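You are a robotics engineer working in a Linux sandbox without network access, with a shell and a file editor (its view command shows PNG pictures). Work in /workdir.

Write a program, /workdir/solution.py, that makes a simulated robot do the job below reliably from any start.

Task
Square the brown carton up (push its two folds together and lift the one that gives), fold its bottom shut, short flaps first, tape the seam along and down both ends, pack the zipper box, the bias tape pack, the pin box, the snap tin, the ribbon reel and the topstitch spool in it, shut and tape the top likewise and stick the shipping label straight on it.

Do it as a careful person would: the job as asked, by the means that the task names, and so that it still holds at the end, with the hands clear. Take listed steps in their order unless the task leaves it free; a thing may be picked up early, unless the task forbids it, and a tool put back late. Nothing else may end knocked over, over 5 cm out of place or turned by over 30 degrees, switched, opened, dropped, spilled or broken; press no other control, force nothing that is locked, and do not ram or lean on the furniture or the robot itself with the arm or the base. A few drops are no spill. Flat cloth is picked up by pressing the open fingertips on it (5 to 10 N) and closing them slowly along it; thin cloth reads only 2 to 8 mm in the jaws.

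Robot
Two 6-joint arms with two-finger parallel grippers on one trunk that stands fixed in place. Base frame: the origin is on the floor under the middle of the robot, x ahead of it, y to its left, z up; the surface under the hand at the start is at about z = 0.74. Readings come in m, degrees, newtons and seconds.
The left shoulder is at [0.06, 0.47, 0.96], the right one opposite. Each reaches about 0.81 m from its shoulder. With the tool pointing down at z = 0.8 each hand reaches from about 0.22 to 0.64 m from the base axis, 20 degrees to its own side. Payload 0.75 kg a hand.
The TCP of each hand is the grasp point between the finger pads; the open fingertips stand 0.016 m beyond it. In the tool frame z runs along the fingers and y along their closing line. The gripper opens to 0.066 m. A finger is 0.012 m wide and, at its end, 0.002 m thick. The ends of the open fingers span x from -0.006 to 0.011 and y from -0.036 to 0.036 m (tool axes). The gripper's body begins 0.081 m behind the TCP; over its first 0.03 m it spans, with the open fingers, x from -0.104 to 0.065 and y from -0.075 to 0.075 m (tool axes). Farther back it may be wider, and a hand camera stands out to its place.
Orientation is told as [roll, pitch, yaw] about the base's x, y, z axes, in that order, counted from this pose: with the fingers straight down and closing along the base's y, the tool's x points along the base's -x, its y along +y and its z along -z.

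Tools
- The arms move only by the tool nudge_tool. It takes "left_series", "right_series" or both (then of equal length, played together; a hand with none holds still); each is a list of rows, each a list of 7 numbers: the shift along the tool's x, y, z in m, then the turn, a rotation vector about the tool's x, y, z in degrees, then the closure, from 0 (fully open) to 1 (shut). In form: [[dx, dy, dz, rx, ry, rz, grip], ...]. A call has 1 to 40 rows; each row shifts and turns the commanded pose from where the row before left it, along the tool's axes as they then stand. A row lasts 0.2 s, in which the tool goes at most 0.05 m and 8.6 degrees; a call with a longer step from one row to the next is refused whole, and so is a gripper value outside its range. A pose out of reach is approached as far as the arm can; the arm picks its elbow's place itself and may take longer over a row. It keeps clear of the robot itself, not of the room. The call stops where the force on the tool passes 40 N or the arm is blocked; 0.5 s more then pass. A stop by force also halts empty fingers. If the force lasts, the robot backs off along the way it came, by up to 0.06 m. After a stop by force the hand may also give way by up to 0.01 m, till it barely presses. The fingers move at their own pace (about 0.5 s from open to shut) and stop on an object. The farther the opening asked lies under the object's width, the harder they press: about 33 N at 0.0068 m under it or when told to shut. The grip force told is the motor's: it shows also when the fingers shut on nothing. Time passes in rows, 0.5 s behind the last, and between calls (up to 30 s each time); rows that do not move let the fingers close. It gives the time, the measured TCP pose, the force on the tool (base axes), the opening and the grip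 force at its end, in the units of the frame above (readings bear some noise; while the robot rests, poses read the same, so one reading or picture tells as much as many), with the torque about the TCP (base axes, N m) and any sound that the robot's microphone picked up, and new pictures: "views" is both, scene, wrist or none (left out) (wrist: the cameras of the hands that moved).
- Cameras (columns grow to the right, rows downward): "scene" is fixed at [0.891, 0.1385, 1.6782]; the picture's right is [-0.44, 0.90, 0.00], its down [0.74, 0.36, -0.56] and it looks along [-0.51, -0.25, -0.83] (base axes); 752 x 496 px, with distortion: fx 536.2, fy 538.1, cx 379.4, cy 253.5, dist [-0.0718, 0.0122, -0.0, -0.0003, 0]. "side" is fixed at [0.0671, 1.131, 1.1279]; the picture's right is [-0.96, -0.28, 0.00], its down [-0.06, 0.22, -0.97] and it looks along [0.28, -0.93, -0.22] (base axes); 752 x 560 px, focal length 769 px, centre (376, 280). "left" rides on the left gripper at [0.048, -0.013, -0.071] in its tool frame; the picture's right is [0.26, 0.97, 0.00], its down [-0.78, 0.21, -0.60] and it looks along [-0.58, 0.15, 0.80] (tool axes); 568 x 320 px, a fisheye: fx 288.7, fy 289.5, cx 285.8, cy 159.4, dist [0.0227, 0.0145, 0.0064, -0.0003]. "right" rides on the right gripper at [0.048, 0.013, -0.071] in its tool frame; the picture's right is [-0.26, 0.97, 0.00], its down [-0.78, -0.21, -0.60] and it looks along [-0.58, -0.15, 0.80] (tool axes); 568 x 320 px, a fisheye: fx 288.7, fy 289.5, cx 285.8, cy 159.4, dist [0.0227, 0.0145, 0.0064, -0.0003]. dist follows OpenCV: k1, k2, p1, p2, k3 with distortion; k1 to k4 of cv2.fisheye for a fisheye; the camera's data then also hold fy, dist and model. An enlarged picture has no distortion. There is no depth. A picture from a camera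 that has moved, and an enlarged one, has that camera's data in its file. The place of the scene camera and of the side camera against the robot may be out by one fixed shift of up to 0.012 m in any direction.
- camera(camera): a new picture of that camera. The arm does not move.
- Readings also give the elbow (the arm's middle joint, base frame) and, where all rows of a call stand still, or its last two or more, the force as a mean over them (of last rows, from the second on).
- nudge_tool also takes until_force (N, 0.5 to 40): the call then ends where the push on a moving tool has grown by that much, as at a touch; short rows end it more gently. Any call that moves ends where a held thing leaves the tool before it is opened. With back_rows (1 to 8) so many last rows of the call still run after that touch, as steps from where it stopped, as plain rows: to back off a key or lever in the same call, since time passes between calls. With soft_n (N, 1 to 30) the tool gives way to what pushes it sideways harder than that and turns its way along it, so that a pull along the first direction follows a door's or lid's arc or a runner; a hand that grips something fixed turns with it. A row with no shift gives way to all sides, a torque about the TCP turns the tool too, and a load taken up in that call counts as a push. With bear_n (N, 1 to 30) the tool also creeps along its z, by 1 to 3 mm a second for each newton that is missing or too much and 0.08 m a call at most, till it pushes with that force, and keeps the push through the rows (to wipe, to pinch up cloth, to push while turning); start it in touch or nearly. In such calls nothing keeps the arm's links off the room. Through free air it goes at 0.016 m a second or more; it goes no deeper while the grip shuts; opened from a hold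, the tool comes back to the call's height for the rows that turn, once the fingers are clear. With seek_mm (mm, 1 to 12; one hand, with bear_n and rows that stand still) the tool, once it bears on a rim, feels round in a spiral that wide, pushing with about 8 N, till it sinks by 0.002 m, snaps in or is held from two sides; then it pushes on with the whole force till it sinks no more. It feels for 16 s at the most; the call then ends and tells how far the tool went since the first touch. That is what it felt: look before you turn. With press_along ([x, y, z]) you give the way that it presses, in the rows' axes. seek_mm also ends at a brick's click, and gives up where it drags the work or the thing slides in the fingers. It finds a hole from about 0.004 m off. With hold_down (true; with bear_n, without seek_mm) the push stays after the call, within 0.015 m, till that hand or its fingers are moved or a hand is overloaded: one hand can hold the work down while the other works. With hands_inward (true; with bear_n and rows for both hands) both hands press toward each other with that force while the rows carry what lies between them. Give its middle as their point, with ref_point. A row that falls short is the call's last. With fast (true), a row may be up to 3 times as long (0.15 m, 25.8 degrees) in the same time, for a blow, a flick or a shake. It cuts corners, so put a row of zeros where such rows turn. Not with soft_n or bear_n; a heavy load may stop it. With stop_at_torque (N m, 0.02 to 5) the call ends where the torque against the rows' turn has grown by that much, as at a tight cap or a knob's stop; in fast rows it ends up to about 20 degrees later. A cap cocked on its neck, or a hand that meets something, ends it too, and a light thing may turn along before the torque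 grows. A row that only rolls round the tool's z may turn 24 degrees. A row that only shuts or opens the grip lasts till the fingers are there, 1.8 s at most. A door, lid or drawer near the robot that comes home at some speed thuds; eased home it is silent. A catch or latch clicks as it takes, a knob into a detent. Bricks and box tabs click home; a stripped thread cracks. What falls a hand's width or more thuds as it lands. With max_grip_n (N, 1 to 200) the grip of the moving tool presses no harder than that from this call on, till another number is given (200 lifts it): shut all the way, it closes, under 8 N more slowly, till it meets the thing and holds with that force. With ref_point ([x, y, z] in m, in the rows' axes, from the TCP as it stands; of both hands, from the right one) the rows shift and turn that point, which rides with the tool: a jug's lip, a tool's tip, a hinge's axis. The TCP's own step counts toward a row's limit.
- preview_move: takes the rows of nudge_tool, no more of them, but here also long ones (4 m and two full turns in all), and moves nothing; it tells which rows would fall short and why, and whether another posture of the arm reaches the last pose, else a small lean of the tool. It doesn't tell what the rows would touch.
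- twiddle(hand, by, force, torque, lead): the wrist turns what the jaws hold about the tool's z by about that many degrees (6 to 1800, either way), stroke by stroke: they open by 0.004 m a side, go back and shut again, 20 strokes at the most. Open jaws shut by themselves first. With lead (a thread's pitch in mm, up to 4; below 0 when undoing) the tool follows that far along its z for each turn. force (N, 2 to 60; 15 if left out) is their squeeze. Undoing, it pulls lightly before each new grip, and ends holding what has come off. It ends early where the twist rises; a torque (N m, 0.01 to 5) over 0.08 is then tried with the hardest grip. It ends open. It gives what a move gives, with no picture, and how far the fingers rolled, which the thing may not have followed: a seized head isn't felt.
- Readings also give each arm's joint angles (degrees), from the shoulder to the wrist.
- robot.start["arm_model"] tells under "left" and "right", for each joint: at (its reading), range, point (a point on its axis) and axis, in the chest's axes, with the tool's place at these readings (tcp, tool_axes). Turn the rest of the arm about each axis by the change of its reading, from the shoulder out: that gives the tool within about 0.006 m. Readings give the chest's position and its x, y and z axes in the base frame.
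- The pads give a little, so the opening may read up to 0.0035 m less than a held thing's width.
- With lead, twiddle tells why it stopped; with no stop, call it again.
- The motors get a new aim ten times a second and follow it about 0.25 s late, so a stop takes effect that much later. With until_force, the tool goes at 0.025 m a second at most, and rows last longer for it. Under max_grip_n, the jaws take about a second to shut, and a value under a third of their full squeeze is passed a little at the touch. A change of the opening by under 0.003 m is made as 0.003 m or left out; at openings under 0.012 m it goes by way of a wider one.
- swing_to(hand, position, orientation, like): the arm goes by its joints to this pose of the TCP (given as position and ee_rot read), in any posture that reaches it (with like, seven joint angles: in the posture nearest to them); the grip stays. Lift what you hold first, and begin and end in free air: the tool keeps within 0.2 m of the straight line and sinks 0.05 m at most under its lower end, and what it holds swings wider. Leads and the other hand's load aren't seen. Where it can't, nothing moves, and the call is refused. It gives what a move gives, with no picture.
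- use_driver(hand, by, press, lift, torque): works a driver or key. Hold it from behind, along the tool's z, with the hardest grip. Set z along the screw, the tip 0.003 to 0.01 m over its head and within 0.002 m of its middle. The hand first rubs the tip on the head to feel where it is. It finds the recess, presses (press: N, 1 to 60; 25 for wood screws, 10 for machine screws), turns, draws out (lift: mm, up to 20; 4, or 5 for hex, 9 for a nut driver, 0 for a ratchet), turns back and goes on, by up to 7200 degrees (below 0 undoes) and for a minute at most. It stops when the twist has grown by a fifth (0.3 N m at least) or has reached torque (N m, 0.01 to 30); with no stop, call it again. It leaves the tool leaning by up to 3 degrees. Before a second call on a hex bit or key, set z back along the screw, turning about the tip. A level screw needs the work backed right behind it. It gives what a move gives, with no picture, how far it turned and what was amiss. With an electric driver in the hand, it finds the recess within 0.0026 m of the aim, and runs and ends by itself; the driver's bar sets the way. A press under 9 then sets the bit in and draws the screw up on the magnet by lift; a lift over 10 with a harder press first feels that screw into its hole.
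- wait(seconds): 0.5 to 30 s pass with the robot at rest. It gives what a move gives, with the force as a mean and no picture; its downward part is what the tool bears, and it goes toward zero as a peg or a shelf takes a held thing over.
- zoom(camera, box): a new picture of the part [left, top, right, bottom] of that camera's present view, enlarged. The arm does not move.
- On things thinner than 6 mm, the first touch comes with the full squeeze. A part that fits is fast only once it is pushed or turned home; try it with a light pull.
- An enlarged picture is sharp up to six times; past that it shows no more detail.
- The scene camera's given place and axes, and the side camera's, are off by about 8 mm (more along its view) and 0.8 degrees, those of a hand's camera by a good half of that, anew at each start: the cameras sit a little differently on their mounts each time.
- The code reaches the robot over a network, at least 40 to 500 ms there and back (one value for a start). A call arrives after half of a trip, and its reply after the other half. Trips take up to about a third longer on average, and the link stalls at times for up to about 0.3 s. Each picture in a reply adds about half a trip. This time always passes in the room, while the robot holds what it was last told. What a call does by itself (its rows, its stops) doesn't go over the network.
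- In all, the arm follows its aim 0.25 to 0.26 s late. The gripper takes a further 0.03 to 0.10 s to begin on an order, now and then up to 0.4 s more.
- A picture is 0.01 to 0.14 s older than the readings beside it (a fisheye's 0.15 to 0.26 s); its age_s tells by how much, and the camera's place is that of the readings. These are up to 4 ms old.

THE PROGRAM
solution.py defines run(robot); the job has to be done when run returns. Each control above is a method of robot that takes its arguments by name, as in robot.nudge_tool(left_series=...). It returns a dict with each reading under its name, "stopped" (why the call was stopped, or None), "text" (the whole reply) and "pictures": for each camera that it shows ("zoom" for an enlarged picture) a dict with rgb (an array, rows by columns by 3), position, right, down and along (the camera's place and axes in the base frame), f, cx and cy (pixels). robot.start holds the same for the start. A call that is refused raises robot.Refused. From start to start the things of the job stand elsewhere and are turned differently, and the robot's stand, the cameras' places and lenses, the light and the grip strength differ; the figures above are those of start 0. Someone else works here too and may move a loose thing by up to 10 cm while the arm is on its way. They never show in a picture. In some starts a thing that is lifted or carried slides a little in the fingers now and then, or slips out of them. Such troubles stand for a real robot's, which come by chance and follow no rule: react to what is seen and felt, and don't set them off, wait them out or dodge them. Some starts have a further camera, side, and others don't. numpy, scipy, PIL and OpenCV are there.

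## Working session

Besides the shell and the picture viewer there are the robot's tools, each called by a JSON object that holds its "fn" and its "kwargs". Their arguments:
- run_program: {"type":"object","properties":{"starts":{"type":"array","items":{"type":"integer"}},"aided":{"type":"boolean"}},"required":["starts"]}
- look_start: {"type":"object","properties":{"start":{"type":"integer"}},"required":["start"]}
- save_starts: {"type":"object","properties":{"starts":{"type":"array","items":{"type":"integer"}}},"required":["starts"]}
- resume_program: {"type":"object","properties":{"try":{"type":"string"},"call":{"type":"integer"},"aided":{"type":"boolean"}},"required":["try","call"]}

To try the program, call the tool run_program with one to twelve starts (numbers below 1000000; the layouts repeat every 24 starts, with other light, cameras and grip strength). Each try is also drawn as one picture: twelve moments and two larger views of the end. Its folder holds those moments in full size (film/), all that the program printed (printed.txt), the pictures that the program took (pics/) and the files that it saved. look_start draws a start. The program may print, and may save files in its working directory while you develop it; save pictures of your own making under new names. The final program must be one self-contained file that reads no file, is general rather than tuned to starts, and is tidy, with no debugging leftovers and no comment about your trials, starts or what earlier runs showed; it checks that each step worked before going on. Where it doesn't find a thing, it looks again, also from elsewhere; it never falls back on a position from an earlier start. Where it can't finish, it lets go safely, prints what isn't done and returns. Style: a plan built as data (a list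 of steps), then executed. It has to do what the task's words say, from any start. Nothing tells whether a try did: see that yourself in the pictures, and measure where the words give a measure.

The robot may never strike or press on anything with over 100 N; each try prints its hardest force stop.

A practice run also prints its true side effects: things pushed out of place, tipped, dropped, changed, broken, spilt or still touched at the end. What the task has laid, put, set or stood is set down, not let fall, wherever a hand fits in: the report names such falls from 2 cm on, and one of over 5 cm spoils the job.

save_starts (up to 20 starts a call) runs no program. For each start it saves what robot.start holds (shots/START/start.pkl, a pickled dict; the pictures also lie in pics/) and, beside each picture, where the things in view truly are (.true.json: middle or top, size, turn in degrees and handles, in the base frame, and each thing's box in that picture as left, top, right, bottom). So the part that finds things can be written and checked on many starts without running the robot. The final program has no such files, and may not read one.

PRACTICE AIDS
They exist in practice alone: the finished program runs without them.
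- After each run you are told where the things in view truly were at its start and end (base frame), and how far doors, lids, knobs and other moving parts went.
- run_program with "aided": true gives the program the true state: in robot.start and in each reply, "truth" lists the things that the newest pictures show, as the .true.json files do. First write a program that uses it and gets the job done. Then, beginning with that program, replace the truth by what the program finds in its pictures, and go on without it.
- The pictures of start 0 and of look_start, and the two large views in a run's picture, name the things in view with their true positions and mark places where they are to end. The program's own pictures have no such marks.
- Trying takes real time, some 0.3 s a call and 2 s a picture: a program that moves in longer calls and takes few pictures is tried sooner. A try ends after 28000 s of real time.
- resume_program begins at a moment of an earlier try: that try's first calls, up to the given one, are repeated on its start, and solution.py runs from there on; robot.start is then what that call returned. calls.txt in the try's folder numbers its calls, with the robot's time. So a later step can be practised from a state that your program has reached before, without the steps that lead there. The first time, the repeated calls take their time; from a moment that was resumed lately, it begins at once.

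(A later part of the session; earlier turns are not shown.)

```bash
cd /workdir; cat dev/job.py; cat dev/harness.py; cat dev/dry.py
```

```text
from core import *

# ---------------------------------------------------------------- the things of the job

TABLE = 0.74
TIP = vec(0, 0, 0.016)
HALF_LENGTH, HALF_WIDTH, FLAP = 0.122, 0.087, 0.083
BOTTOM_UP, UPRIGHT = 0.185, 0.101
BENCH, BENCH_YAW = vec(0.435, -0.15, TABLE), -47.0

SIZES = {'zipper box': (0.095, 0.044, 0.028), 'bias tape pack': (0.08, 0.05, 0.022),
         'pin box': (0.072, 0.046, 0.024), 'snap tin': (0.054, 0.054, 0.03),
         'ribbon reel': (0.052, 0.052, 0.028), 'topstitch spool': (0.039, 0.039, 0.056)}
ITEM_GRIP, FULL_GRIP = 12, 200

# Where each item stands in the carton, the hand's lean there and how far off its middle it is held.
SLOTS = {'ribbon reel': (vec(0, 0.047, 0.004), 22, 0), 'bias tape pack': (vec(-0.03, -0.026, 0.008), 5, 0.02),
         'pin box': (vec(0.03, -0.026, 0.008), 5, 0.02), 'zipper box': (vec(0, -0.028, 0.031), 6, 0.018),
         'topstitch spool': (vec(0, 0.047, 0.032), 18, 0), 'snap tin': (vec(0, -0.022, 0.059), 6, 0)}

GUN_GRIP, GUN_ROLLER, GUN_NOSE = vec(-0.05, -0.017, -0.005), vec(0.141, -0.05, 0), vec(0.153, -0.05, -0.029)
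GUN_TO_TOOL = np.diag([1.0, -1.0, -1.0])
GUN_UPRIGHT = rot(Z * -90) @ rot(Y * 90)
GUN_BEARING, GUN_REACH = -8.0, 0.47


def at(place, R, point, grip=None):
    """The waypoint that brings a point of the tool to a place."""
    return place - R @ point, R, grip


def closure(width):
    return float(np.clip(1 - width / OPENING, 0, 1))


def together(poses):
    return {side: [pose[side] for pose in poses] for side in poses[0]}


class Frame:
    """A place and a turn about the vertical."""

    def __init__(self, origin, yaw):
        self.origin, self.yaw, self.R = np.array(origin, float), yaw, rot(Z * yaw)

    def __call__(self, x, y, z):
        return self.origin + self.R @ vec(x, y, z)

    def local(self, point):
        return self.R.T @ (point - self.origin)

    def toward(self, other, share):
        return Frame(self.origin + (other.origin - self.origin) * share, self.yaw + (other.yaw - self.yaw) * share)


class Job:
    def __init__(self, rig, eyes):
        self.rig, self.eyes = rig, eyes
        self.left, self.right = rig.left, rig.right
        self.carton, self.rim = None, None
        self.roller = GUN_TO_TOOL.T @ (GUN_ROLLER - GUN_GRIP)

    def flap_point(self, across, side, angle, radius, along=0.0, off=0.0):
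        """A point on a flap that is folded inward by an angle, `off` beyond its middle plane."""
        half, rim = (HALF_WIDTH, self.rim) if across else (HALF_LENGTH, self.rim - 0.004)
        out = side * (half - radius * sind(angle) - off * cosd(angle))
        height = rim + 0.002 + radius * cosd(angle) - off * sind(angle)
        return self.carton(along, out, height) if across else self.carton(out, along, height)

    # ------------------------------------------------------------ packing

    def hand_over_spot(self):
        wall = self.carton(-HALF_LENGTH - 0.105, 0, 0)
        return wall + self.carton.R @ Y * (0.335 - wall[0]) / self.carton.R[0, 1]

    def pick(self, side, name, item, heading, lean, offset=0.0):
        """Takes an item from the table. Returns how high it is held above its foot."""
        arm, (_, width, height) = self.rig.arms[side], SIZES[name]
        held = min(height + 0.002, 0.85 * height + 0.006)
        R = attitude(heading, lean)
        place = item.origin + rot(Z * heading) @ X * offset + Z * held
        near = place - R[:, 2] * 0.05
        self.rig.move(**{side: [(vec(near[0], near[1], 0.9), attitude(heading, max(lean, 15)), 0), (near, R)]})
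        self.rig.move(**{side: (place, R)}, speed=0.1)
        self.rig.move(**{side: (None, None, 1)}, rest=4, free=(), max_grip_n=ITEM_GRIP)
        self.rig.move(**{side: (place + Z * 0.07 - R[:, 2] * 0.02, R)}, free=())
        return held

    def put(self, side, place, R, above):
        arm = self.rig.arms[side]
        over = vec(place[0], place[1], above)
        self.rig.move(**{side: [(over, R), (place + Z * 0.02, R)]}, speed=0.15)
        self.rig.move(**{side: (place - Z * 0.002, R)}, speed=0.06, free=())
        self.rig.move(**{side: (None, None, closure(arm.width + 0.012))}, rest=2, free=())
        self.rig.move(**{side: (over, R)}, speed=0.15)

    def pack(self, name):
        slot, lean, offset = SLOTS[name]
        spot, heading = self.hand_over_spot(), self.carton.yaw + 90
        item = self.eyes.item(name)
        length, width, _ = SIZES[name]
        bearing = np.degrees(np.arctan2(*(item.origin - self.left.shoulder)[1::-1]))
        held = self.pick('left', name, item, bearing if length == width else wrap(item.yaw, 180), 0)
        self.put('left', spot + Z * held, attitude(heading, 0), 0.9)
        self.rig.move(left=(vec(0.34, 0.28, 0.98), attitude(-30, 0)))
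        item = self.eyes.item(name, spot)
        over = (spot + vec(-0.015, -0.03, 0.225 + held), attitude(heading, max(lean, 20)))
        self.rig.move(right=over)
        held = self.pick('right', name, item, heading, max(lean, 13), offset)
        self.rig.move(right=over, free=())
        self.put('right', self.carton(*(slot + vec(0, offset, held))), attitude(heading, lean), over[0][2])
        self.carton = self.eyes.carton(self.carton, self.rim)

    # ------------------------------------------------------------ flaps

    def fold_short_flaps(self):
        def poses(angle, lift=0.0):
            lean = np.interp(angle, (0, 90, 120), (38, 28, 18))
            R = {'left': self.carton.R @ attitude(0, lean, -90),
                 'right': self.carton.R @ rot(Y * (lean - 12)) @ attitude(90, 20)}
            return {side: at(self.flap_point(False, end, angle, 0.055) + Z * lift, R[side], TIP, 1)
                    for side, end in (('left', -1), ('right', 1))}

        self.rig.swing(**poses(-35, 0.07))
        self.rig.move(**poses(-35))
        self.rig.move(**together([poses(angle) for angle in (-10, 20, 45, 70, 90, 115)]), speed=0.1, free=())
        self.rig.move(**together([poses(angle) for angle in (90, 65, 40)] + [poses(30, 0.05)]), speed=0.12)
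        self.rig.move(left=(vec(0.34, 0.22, 1.03), attitude(-50, 20)))

    def crease_short_flaps(self):
        """Squeezes each short flap against the inside of its wall, so that it stays down."""
        self.carton = self.eyes.carton(self.carton, self.rim)
        for end in (1, -1):
            def jaws(inside, height, width):
                place = self.carton(end * (0.12 - inside + width / 2), 0.012, self.rim + height)
                return at(place, self.carton.R @ attitude(90, 12), TIP, closure(width))

            self.rig.move(right=jaws(0.045, 0.075, OPENING))
            self.rig.move(right=jaws(0.045, -0.035, OPENING), speed=0.08, free=())
            self.eyes.peek('down'); self.eyes.carton(self.carton, self.rim)
            self.rig.move(right=[jaws(width / 2 + 0.001, -0.035, width) for width in (0.05, 0.04, 0.03, 0.02, 0.012)],
                          speed=0.02, rest=3, free=(), max_grip_n=FULL_GRIP)
            self.eyes.peek('shut'); self.eyes.carton(self.carton, self.rim)
            self.rig.move(right=jaws(0.04, -0.035, OPENING), rest=2, free=())
            self.eyes.peek('open'); self.eyes.carton(self.carton, self.rim)
            self.rig.move(right=jaws(0.04, 0.11, OPENING), speed=0.12)

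    def fold_long_flaps(self, spread):
        """The right hand holds the near flap while the left folds the far one; the left then holds both down."""
        def far(angle, lead=0.004, lift=0.0):
            R = self.carton.R @ rot(X * np.interp(angle, (-40, 20), (-25, 0))) @ attitude(-13, 40)
            return at(self.flap_point(True, 1, angle, 0.065, -0.03, lead) + Z * lift, R, TIP, 1)

        def near(angle, lead=0.004, lift=0.0):
            R = self.carton.R @ attitude(105, np.interp(angle, (-30, 90), (32, 45)), 90)
            return at(self.flap_point(True, -1, angle, 0.062, 0.035, lead) + Z * lift, R, TIP, 1)

        def hold(y, height, grip):
            return self.carton(0.02, y, self.rim + height), self.carton.R @ attitude(90, 0, 90), grip

        def outside(angle, gap, lift=0.0):
            edge = self.flap_point(True, 1, angle, FLAP, -0.03)
            return at(edge + self.carton.R @ vec(0, gap - 0.002, lift - 0.022), far(angle)[1], TIP, 1)

        self.carton = self.eyes.carton(self.carton, self.rim)
        reach = HALF_WIDTH + FLAP * sind(spread)
        depth = FLAP * cosd(spread) - 0.008
        self.rig.swing(left=outside(-spread, 0.025, 0.07), right=hold(0.012 - reach, 0.125, 0))
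        self.rig.move(left=outside(-spread, 0.025), right=hold(0.012 - reach, depth, 0), speed=0.1)
        self.rig.move(left=[outside(-spread * share, -0.008 * (share < 1)) for share in (1, 0.6, 0.3, 0)],
                      right=[hold(0.033 - HALF_WIDTH - FLAP * sind(spread * share) + 0.008 * (share < 1),
                                  depth + (0.062 - depth) * (1 - share), 0) for share in (1, 0.6, 0.3, 0)],
                      speed=0.06, free=())
        self.rig.move(right=[hold(0.02 - HALF_WIDTH, 0.06, 0.5), hold(-HALF_WIDTH, 0.058, 1)], speed=0.04, rest=3, free=())
        self.eyes.peek('pinched')
        self.rig.move(left=[far(angle) for angle in (20, 40, 60, 75, 90)] + [far(90, 0.024)], speed=0.1, free=())
        self.rig.move(right=hold(-HALF_WIDTH, 0.058, 0.3), rest=2, free=())
        self.rig.move(right=hold(-HALF_WIDTH - 0.01, 0.125, 0.3))
        self.eyes.peek('far')
        self.rig.swing(right=near(-50, -0.03, 0.085))
        self.rig.move(right=near(-50, -0.03, 0.02))
        self.rig.move(right=[near(angle) for angle in (-30, 0, 20, 40, 60, 75, 90)] + [near(90, 0.016)],
                      speed=0.1, free=())
        self.carton = self.eyes.carton(self.carton, self.rim)
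        R = far(90)[1]
        self.rig.move(left=[far(90, -0.004), at(self.carton(-0.04, 0, self.rim + 0.009), R, TIP, 0)],
                      speed=0.05, rest=2, free=())
        self.rig.move(left=at(self.carton(-0.04, 0, self.rim - 0.02), R, TIP, 0), speed=0.05, free=())
        self.rig.move(right=[near(angle, -0.004) for angle in (70, 40, 0)])
        self.eyes.peek('held')

    # ------------------------------------------------------------ tape

    def gun_path(self):
        """From lying in its place to standing on its nose: turned toward the arm, then rolled up."""
        def nose_down(place, G):
            return vec(place[0], place[1], TABLE + (G @ (GUN_GRIP - GUN_NOSE))[2]), G @ GUN_TO_TOOL

        start, end = self.gun(*GUN_GRIP), self.right.shoulder + rot(Z * GUN_BEARING) @ X * GUN_REACH
        turn = 180 + GUN_BEARING - self.gun.yaw
        turning = [nose_down(start + (end - start) * share - Y * 0.05 * np.sin(np.pi * share),
                             rot(Z * (self.gun.yaw + share * turn)) @ rot(Y * min(3, 12 * share)))
                   for share in np.linspace(0, 1, 13)]
        rolling = [nose_down(end, rot(Z * (180 + GUN_BEARING)) @ rot(Y * pitch)) for pitch in np.linspace(3, 90, 12)]
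        return turning, rolling

    def take_gun(self):
        self.gun = self.eyes.gun()
        place, R = self.gun(*GUN_GRIP), self.gun.R @ GUN_TO_TOOL
        self.rig.move(right=(self.right.p + vec(0.02, -0.1, 0.04),))
        self.rig.swing(right=(place + Z * 0.12, R, 0))
        self.rig.move(right=(place + Z * 0.06, R))
        self.rig.move(right=(place, R), speed=0.08)
        self.rig.settle(right=(place, R))
        self.rig.move(right=(None, None, 1), rest=4, free=(), max_grip_n=FULL_GRIP)
        turning, rolling = self.gun_path()
        self.rig.move(right=turning[1:], speed=0.15, free=())
        self.right.weight, self.right.weight_at = 0.6, vec(0.07, -0.02, 0)
        self.rig.move(right=rolling[1:], speed=0.15, spin=35, free=())
        self.rig.move(right=(rolling[-1][0] + Z * (self.rim - 0.08),), speed=0.15, free=())

    def return_gun(self):
        turning, rolling = self.gun_path()
        place, R = rolling[-1]
        self.rig.move(right=[(vec(0.43, -0.25, TABLE + self.rim + 0.26),), (place + Z * (self.rim - 0.03), R),
                             (place + Z * 0.02, R)], speed=0.15, free=())
        self.rig.move(right=[(p + Z * 0.002, R) for p, R in rolling[::-1]], speed=0.15, spin=35, free=())
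        self.right.weight = 0.0
        self.rig.move(right=turning[-2::-1], speed=0.15, free=())
        self.rig.move(right=(None, None, 0), rest=3, free=())
        self.rig.move(right=(self.right.goal[0] + Z * 0.12,))

    def roll(self, x, z, pitch, y=0.0):
        """The roller's middle at a place by the carton's top face, the gun pitched forward by an angle."""
        G = self.carton.R @ rot(Y * pitch) @ GUN_UPRIGHT
        return at(self.carton(x, y, self.rim + 0.004 + z), G @ GUN_TO_TOOL, self.roller)

    def tape_seam(self):
        rig = self.rig
        rig.move(right=[self.roll(0.2, -0.04, 0, -0.08), self.roll(0.17, -0.05, 20), self.roll(0.16, -0.055, 45)],
                 speed=0.12, free=())
        self.roller = self.eyes.roller(self.roller)
        rig.move(right=[self.roll(0.113, -0.055, 45), self.roll(0.113, -0.005, 45)], speed=0.04, free=())
        self.eyes.peek('wall')
        rig.move(right=[self.roll(0.118, 0.002, 45), self.roll(0.11, -0.002, 40), self.roll(0.09, -0.012, 20),
                        self.roll(0.02, -0.014, -12)], speed=0.04, free=())
        self.eyes.peek('half')
        R = self.carton.R @ attitude(-53, 50)
        rig.move(left=[at(self.carton(-0.05, 0, self.rim + 0.045), self.left.goal[1], TIP, 0),
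                       at(self.carton(-0.04, 0.06, self.rim + 0.045), R, TIP, 1)], speed=0.08)
        rig.move(left=at(self.carton(-0.02, 0.062, self.rim - 0.036), R, TIP, 1), speed=0.05, free=())
        rig.move(right=[self.roll(-0.05, -0.019, -25), self.roll(-0.1, -0.021, -42)], speed=0.04, free=())
        self.eyes.peek('end')
        rig.move(right=[self.roll(-0.118, -0.02, -52), self.roll(-0.124, -0.02, -58), self.roll(-0.11, -0.03, -60),
                        self.roll(-0.104, -0.06, -60)], speed=0.03, free=())
        self.eyes.peek('leg')
        rig.move(right=[self.roll(-0.108, -0.06, -45), self.roll(-0.155, -0.055, -35), self.roll(-0.17, 0.1, -10)],
                 speed=0.08, free=())
        rig.move(left=[at(self.carton(-0.02, 0.07, self.rim + 0.06), R, TIP, 1), (vec(0.42, 0.25, 1.05), R)], speed=0.15)

    # ------------------------------------------------------------ label

    def stick_label(self):
        rig = self.rig
        label = self.eyes.label()
        R = attitude(label.yaw, 72, 90)
        edge = label(-0.057, 0, 0)
        rig.swing(left=(edge - R[:, 2] * 0.06 + Z * 0.05, R, 0.55))
        rig.move(left=(label(-0.085, 0, 0.008), R))
        rig.call('camera', camera='left')
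        rig.move(left=(label(-0.055, 0, 0.003), R), speed=0.06)
        rig.call('camera', camera='left')
        rig.move(left=(None, None, 1), rest=4, free=(), max_grip_n=FULL_GRIP)
        rig.move(left=[(label(-0.055, 0, 0.03), R), (label(-0.045, 0, 0.07), R), (label(-0.045, 0, 0.14), R)],
                 speed=0.06, free=())
        self.carton = self.eyes.carton(self.carton, self.rim)
        top = Frame(self.carton(0, 0.036, self.rim + 0.004), self.carton.yaw)
        R = top.R @ attitude(0, 72, 90)
        press = top.R @ attitude(90, 35)
        rig.move(left=(top(-0.042, 0, 0.1), R), speed=0.12)
        rig.swing(right=at(top(0.04, -0.05, 0.09), press, TIP, 0))
        rig.move(left=(top(-0.042, 0, 0.07), R), speed=0.06)
        self.eyes.peek('over', None, 'left')
        rig.move(left=[(top(-0.042, 0, 0.056), R), (top(-0.05, 0, 0.035), R)], speed=0.03)
        self.eyes.peek('touch', None, 'left')
        rig.move(left=(top(-0.054, 0, 0.02), R), speed=0.03)
        self.eyes.peek('low', None, 'left')
        rig.move(right=[at(top(0.035, 0, 0.05), press, TIP, 1), at(top(0.035, 0, -0.012), press, TIP, 1)], speed=0.06, free=())
        self.eyes.peek('press', None, 'left')
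        rig.move(left=(None, None, 0.75), rest=2)
        rig.move(left=[(top(-0.09, 0, 0.025), R), (top(-0.14, 0.02, 0.08), R)], speed=0.05)
        self.eyes.peek('free', None, 'left')
        rig.move(right=[at(top(-0.045, 0, -0.012), press, TIP, 1), at(top(-0.045, 0, 0.06), press, TIP, 1)], speed=0.06)
        rig.move(right=(vec(0.36, -0.3, 1.0),))
        self.eyes.peek('smooth', None, 'left')
"""dev loader: truth eyes, per-step pickles"""
import sys,os,pickle,traceback
sys.path.insert(0,'/workdir/dev')
from dbg import *
import dbg, job
from job import *
class Cheat:
    def __init__(s,rig): s.rig=rig; s.dry=type(rig.robot).__name__=='Fake'
    def look(s,P,size=.3):
        if not s.dry: s.rig.snap(P,size,say=False)
    def item(s,name,near=None):
        if near is not None:
            if s.dry: return Frame(near,43)
            s.look(near,.2)
        t=s.rig.T[name]; p=vec(*t['centre'][:2],TABLE)
        if near is not None and np.linalg.norm(p-near)>.05: print('   not seen',name); p=near
        return Frame(p,t['yaw'])
    def carton(s,old,rim):
        if s.dry: return old
        s.look(old.origin+Z*rim); b=s.rig; b.say(); t=b.T['brown carton']; C=rot(Z*t['yaw'])
        f=Frame(np.array(t['centre'])*vec(1,1,0)+C@vec(0,.087 if t['centre'][2]>.85 else -.087,TABLE),t['yaw'])
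        print('   carton',f_(f.origin*1000),f.yaw,' '.join(n[:3]+'('+f_(f.local(np.array(t['centre']))*1000)+' t%d)'%t['tilt'] for n,t in b.Tnow.items() if n in SIZES and np.abs(f.local(np.array(t['centre']))).max()<.12))
        return f
    def gun(s):
        s.look(vec(.48,-.5,.77)); t=s.rig.T['red tape gun']; return Frame(vec(*t['centre'][:2],.769),t['yaw'])
    def label(s):
        t=s.rig.T['shipping label']; return Frame(t['centre'],t['yaw']+90)
    def roller(s,guess):
        if s.dry: return guess
        s.look(s.rig.right.p-Z*.1,.25); return gun_in_tool(s.rig,GUN_TO_TOOL)[1]
    def peek(s,tag,P=None,cam=None):
        if s.dry: return
        b=s.rig; b.rep('left',tag,None,TIP); j=b.job
        if b.right.weight: print('      roller',f_((j.carton.local(b.right.p+b.right.R@j.roller)-Z*(j.rim+.004))*1000),end=' ')
        b.rep('right','',None,j.roller if b.right.weight else TIP)
        b.snap(j.carton.origin+Z*j.rim if P is None else P,.2)
        if b.right.weight and 'red tape gun' in b.Tnow: print('      true roller',f_((j.carton.local(b.right.p+b.right.R@gun_in_tool(b,GUN_TO_TOOL)[1])-Z*(j.rim+.004))*1000))
        if cam: b.call('camera',camera=cam)
        if 'shipping label' in b.Tnow and cam: print('     ',b.Tnow['shipping label'])
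def drive(robot,steps,state=None,setup=None):
    if state and state.endswith('.pkl'):
        d=pickle.load(open('/workdir/runs/'+state,'rb')); b=DRig.__new__(DRig); b.__dict__.update(d['rig']); b.robot=robot
        if type(robot).__name__=='Fake': robot.adopt(b)
        elif 'left_position' in robot.start: b.note(robot.start)
        j=Job(b,Cheat(b)); j.__dict__.update(d['job'])
    else:
        b=dbg.begin(robot,state); j=Job(b,Cheat(b))
    b.job=j
    if setup: setup(j)
    for k,(name,*args) in enumerate(steps):
        print(f'== {name} {args} call {b.n} t={getattr(b,"reply",{}).get("t",0):.0f}')
        if j.eyes.dry: scene(j,name)
        try: getattr(j,name)(*args)
        except Exception: traceback.print_exc(limit=-3,file=sys.stdout); return
        if not j.eyes.dry:
            pickle.dump(dict(rig={k:v for k,v in b.__dict__.items() if k not in('robot','reply','job')},job={k:v for k,v in j.__dict__.items() if k not in('rig','eyes','left','right')}),open(f's{b.n}.pkl','wb'))
    print('== end call',b.n)
def scene(j,name):
    geom.OBST.clear(); geom.PAY.clear(); f=j.carton
    if name in('tape_seam','return_gun'): geom.PAY['right']=(geom.GUN-GUN_GRIP)@GUN_TO_TOOL
    if f is None or j.rim is None: return
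    h=j.rim/2
    if name in('pack','crease_short_flaps','fold_short_flaps'):
        obst(**{f'w{s}':(f(0,s*.087,h),(.12,.002,h),f.R) for s in(1,-1)})
    else: obst(box=(f(0,0,h),(.124,.089,h),f.R))
    if name=='pack': obst(**{f'e{s}':(f(s*.122,0,.092),(.002,.083,.092),f.R) for s in(1,-1)})
    if name in('pack','crease_short_flaps','fold_short_flaps'):
        a=-49 if j.rim<.15 else 0
        obst(**{f'f{s}':(j.flap_point(True,s,a,.0415),(.12,.002,.0415),f.R@rot(X*s*a)) for s in(1,-1)})
"""dry run: python3 dev/dry.py START  (ideal arms, no contacts but a crude table)"""
import sys,json,pickle,importlib.util,os
sys.path.insert(0,'/workdir/dev')
from core import *
import lib,dbg,geom
from scipy.spatial import cKDTree
class Fake:
    class Refused(Exception): pass
    def __init__(s,k):
        s.start=pickle.load(open(f'/workdir/shots/{k}/start.pkl','rb')); T={}
        for c in ('left','right','side','scene'):
            f=f'/workdir/shots/{k}/pics/000_{c}.true.json'
            if os.path.exists(f): T.update({t['name']:t for t in json.load(open(f))['things']})
        s.start['truth']=list(T.values()); s.A={h:Arm(h) for h in SIDES}; s.t=0; s.minq5=99
        for a in s.A.values(): a.read(s.start); a.rebase()
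    def adopt(s,b):
        import copy; s.A=copy.deepcopy(b.arms)
    def reply(s):
        r=dict(s.start,text='',stopped=None,t=s.t)
        for h,a in s.A.items():
            r[h+'_position']=a.p; r[h+'_ee_rot']=lib.R2rpy(a.R); r[h+'_joint angles']=np.insert(a.q,2,0); r[h+'_width']=max(.02*(a.grip>.9),.066*(1-a.grip))
        return r
    def nudge_tool(s,**k):
        n=max(len(k.get(h+'_series',[])) for h in SIDES); worst={}; s.n=getattr(s,'n',0)+1
        for i in range(n):
            for h,a in s.A.items():
                if h+'_series' not in k: continue
                row=k[h+'_series'][i]
                assert np.linalg.norm(row[:3])<=.05 and np.linalg.norm(row[3:6])<=8.6
                a.aim=(a.aim[0]+a.aim[1]@row[:3],a.aim[1]@rot(row[3:6])); a.grip=row[6]
                qc=a.joints(*a.aim,a.q)
                if qc is None: continue
                lo=qc+a.lag(a.q,np.ones(6)); hi=qc+a.lag(a.q,-np.ones(6)); q=np.clip(a.q,lo,hi)
                if np.abs(q-a.q).max()>22: print('   DRY: fast joints',h,np.round(a.q),np.round(q))
                a.q=q; a.p,a.R=a.chain(q)[:2]
            C={h:geom.cloud(a,a.q,.066*(1-a.grip)) for h,a in s.A.items()}
            for h in SIDES:
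                if h+'_series' not in k: continue
                for part,P in C[h].items():
                    for name,box in {**geom.BASE,**geom.OBST}.items():
                        d=geom.sdf(P,*box).min()-geom.RAD.get(part,0); key=f'{h[0]}.{part}/{name}'
                        if d<(0 if part=='tip' else .004 if part=='finger' else .015): worst[key]=min(worst.get(key,(9,)),(d,i))
            d=cKDTree(np.vstack(list(C['left'].values()))).query(np.vstack(list(C['right'].values())))[0].min()
            if d<.035: worst['hands']=min(worst.get('hands',(9,)),(d,i))
        if worst:
            import traceback; ln=[f.lineno for f in traceback.extract_stack() if f.filename.endswith(('solution.py','job.py'))]
            print('   near',ln[-2:],' '.join(f'{k}={d*1000:.0f}@{i}/{n}' for k,(d,i) in worst.items()))
        s.t+=.2*n+.7
        return s.reply()
    def wait(s,seconds): s.t+=seconds; return s.reply()
    def camera(s,camera): return dict(pictures=s.start['pictures'],truth=s.start['truth'])
    def zoom(s,camera,box): return dict(pictures={'zoom':s.start['pictures'][camera]},truth=s.start['truth'])
if __name__=='__main__':
    f=Fake(int(sys.argv[1])); dbg.Dbg.save=lambda s,n:None; dbg.Dbg.say=lambda s:None
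    ob=dbg.begin
    def begin(robot,name=None,**k):
        if name: st=robot.start; robot.start={}; b=ob(robot,name,**k); robot.start=st; robot.adopt(b); return b
        return ob(robot,name,**k)
    dbg.begin=begin
    if len(sys.argv)<3: dbg.Dbg.rep=lambda *a,**k:None
    os.chdir('/tmp'); sp=importlib.util.spec_from_file_location('sol','/workdir/solution.py'); m=importlib.util.module_from_spec(sp); sp.loader.exec_module(m); m.run(f); print('dry ok, t=%.0f'%f.t)
```

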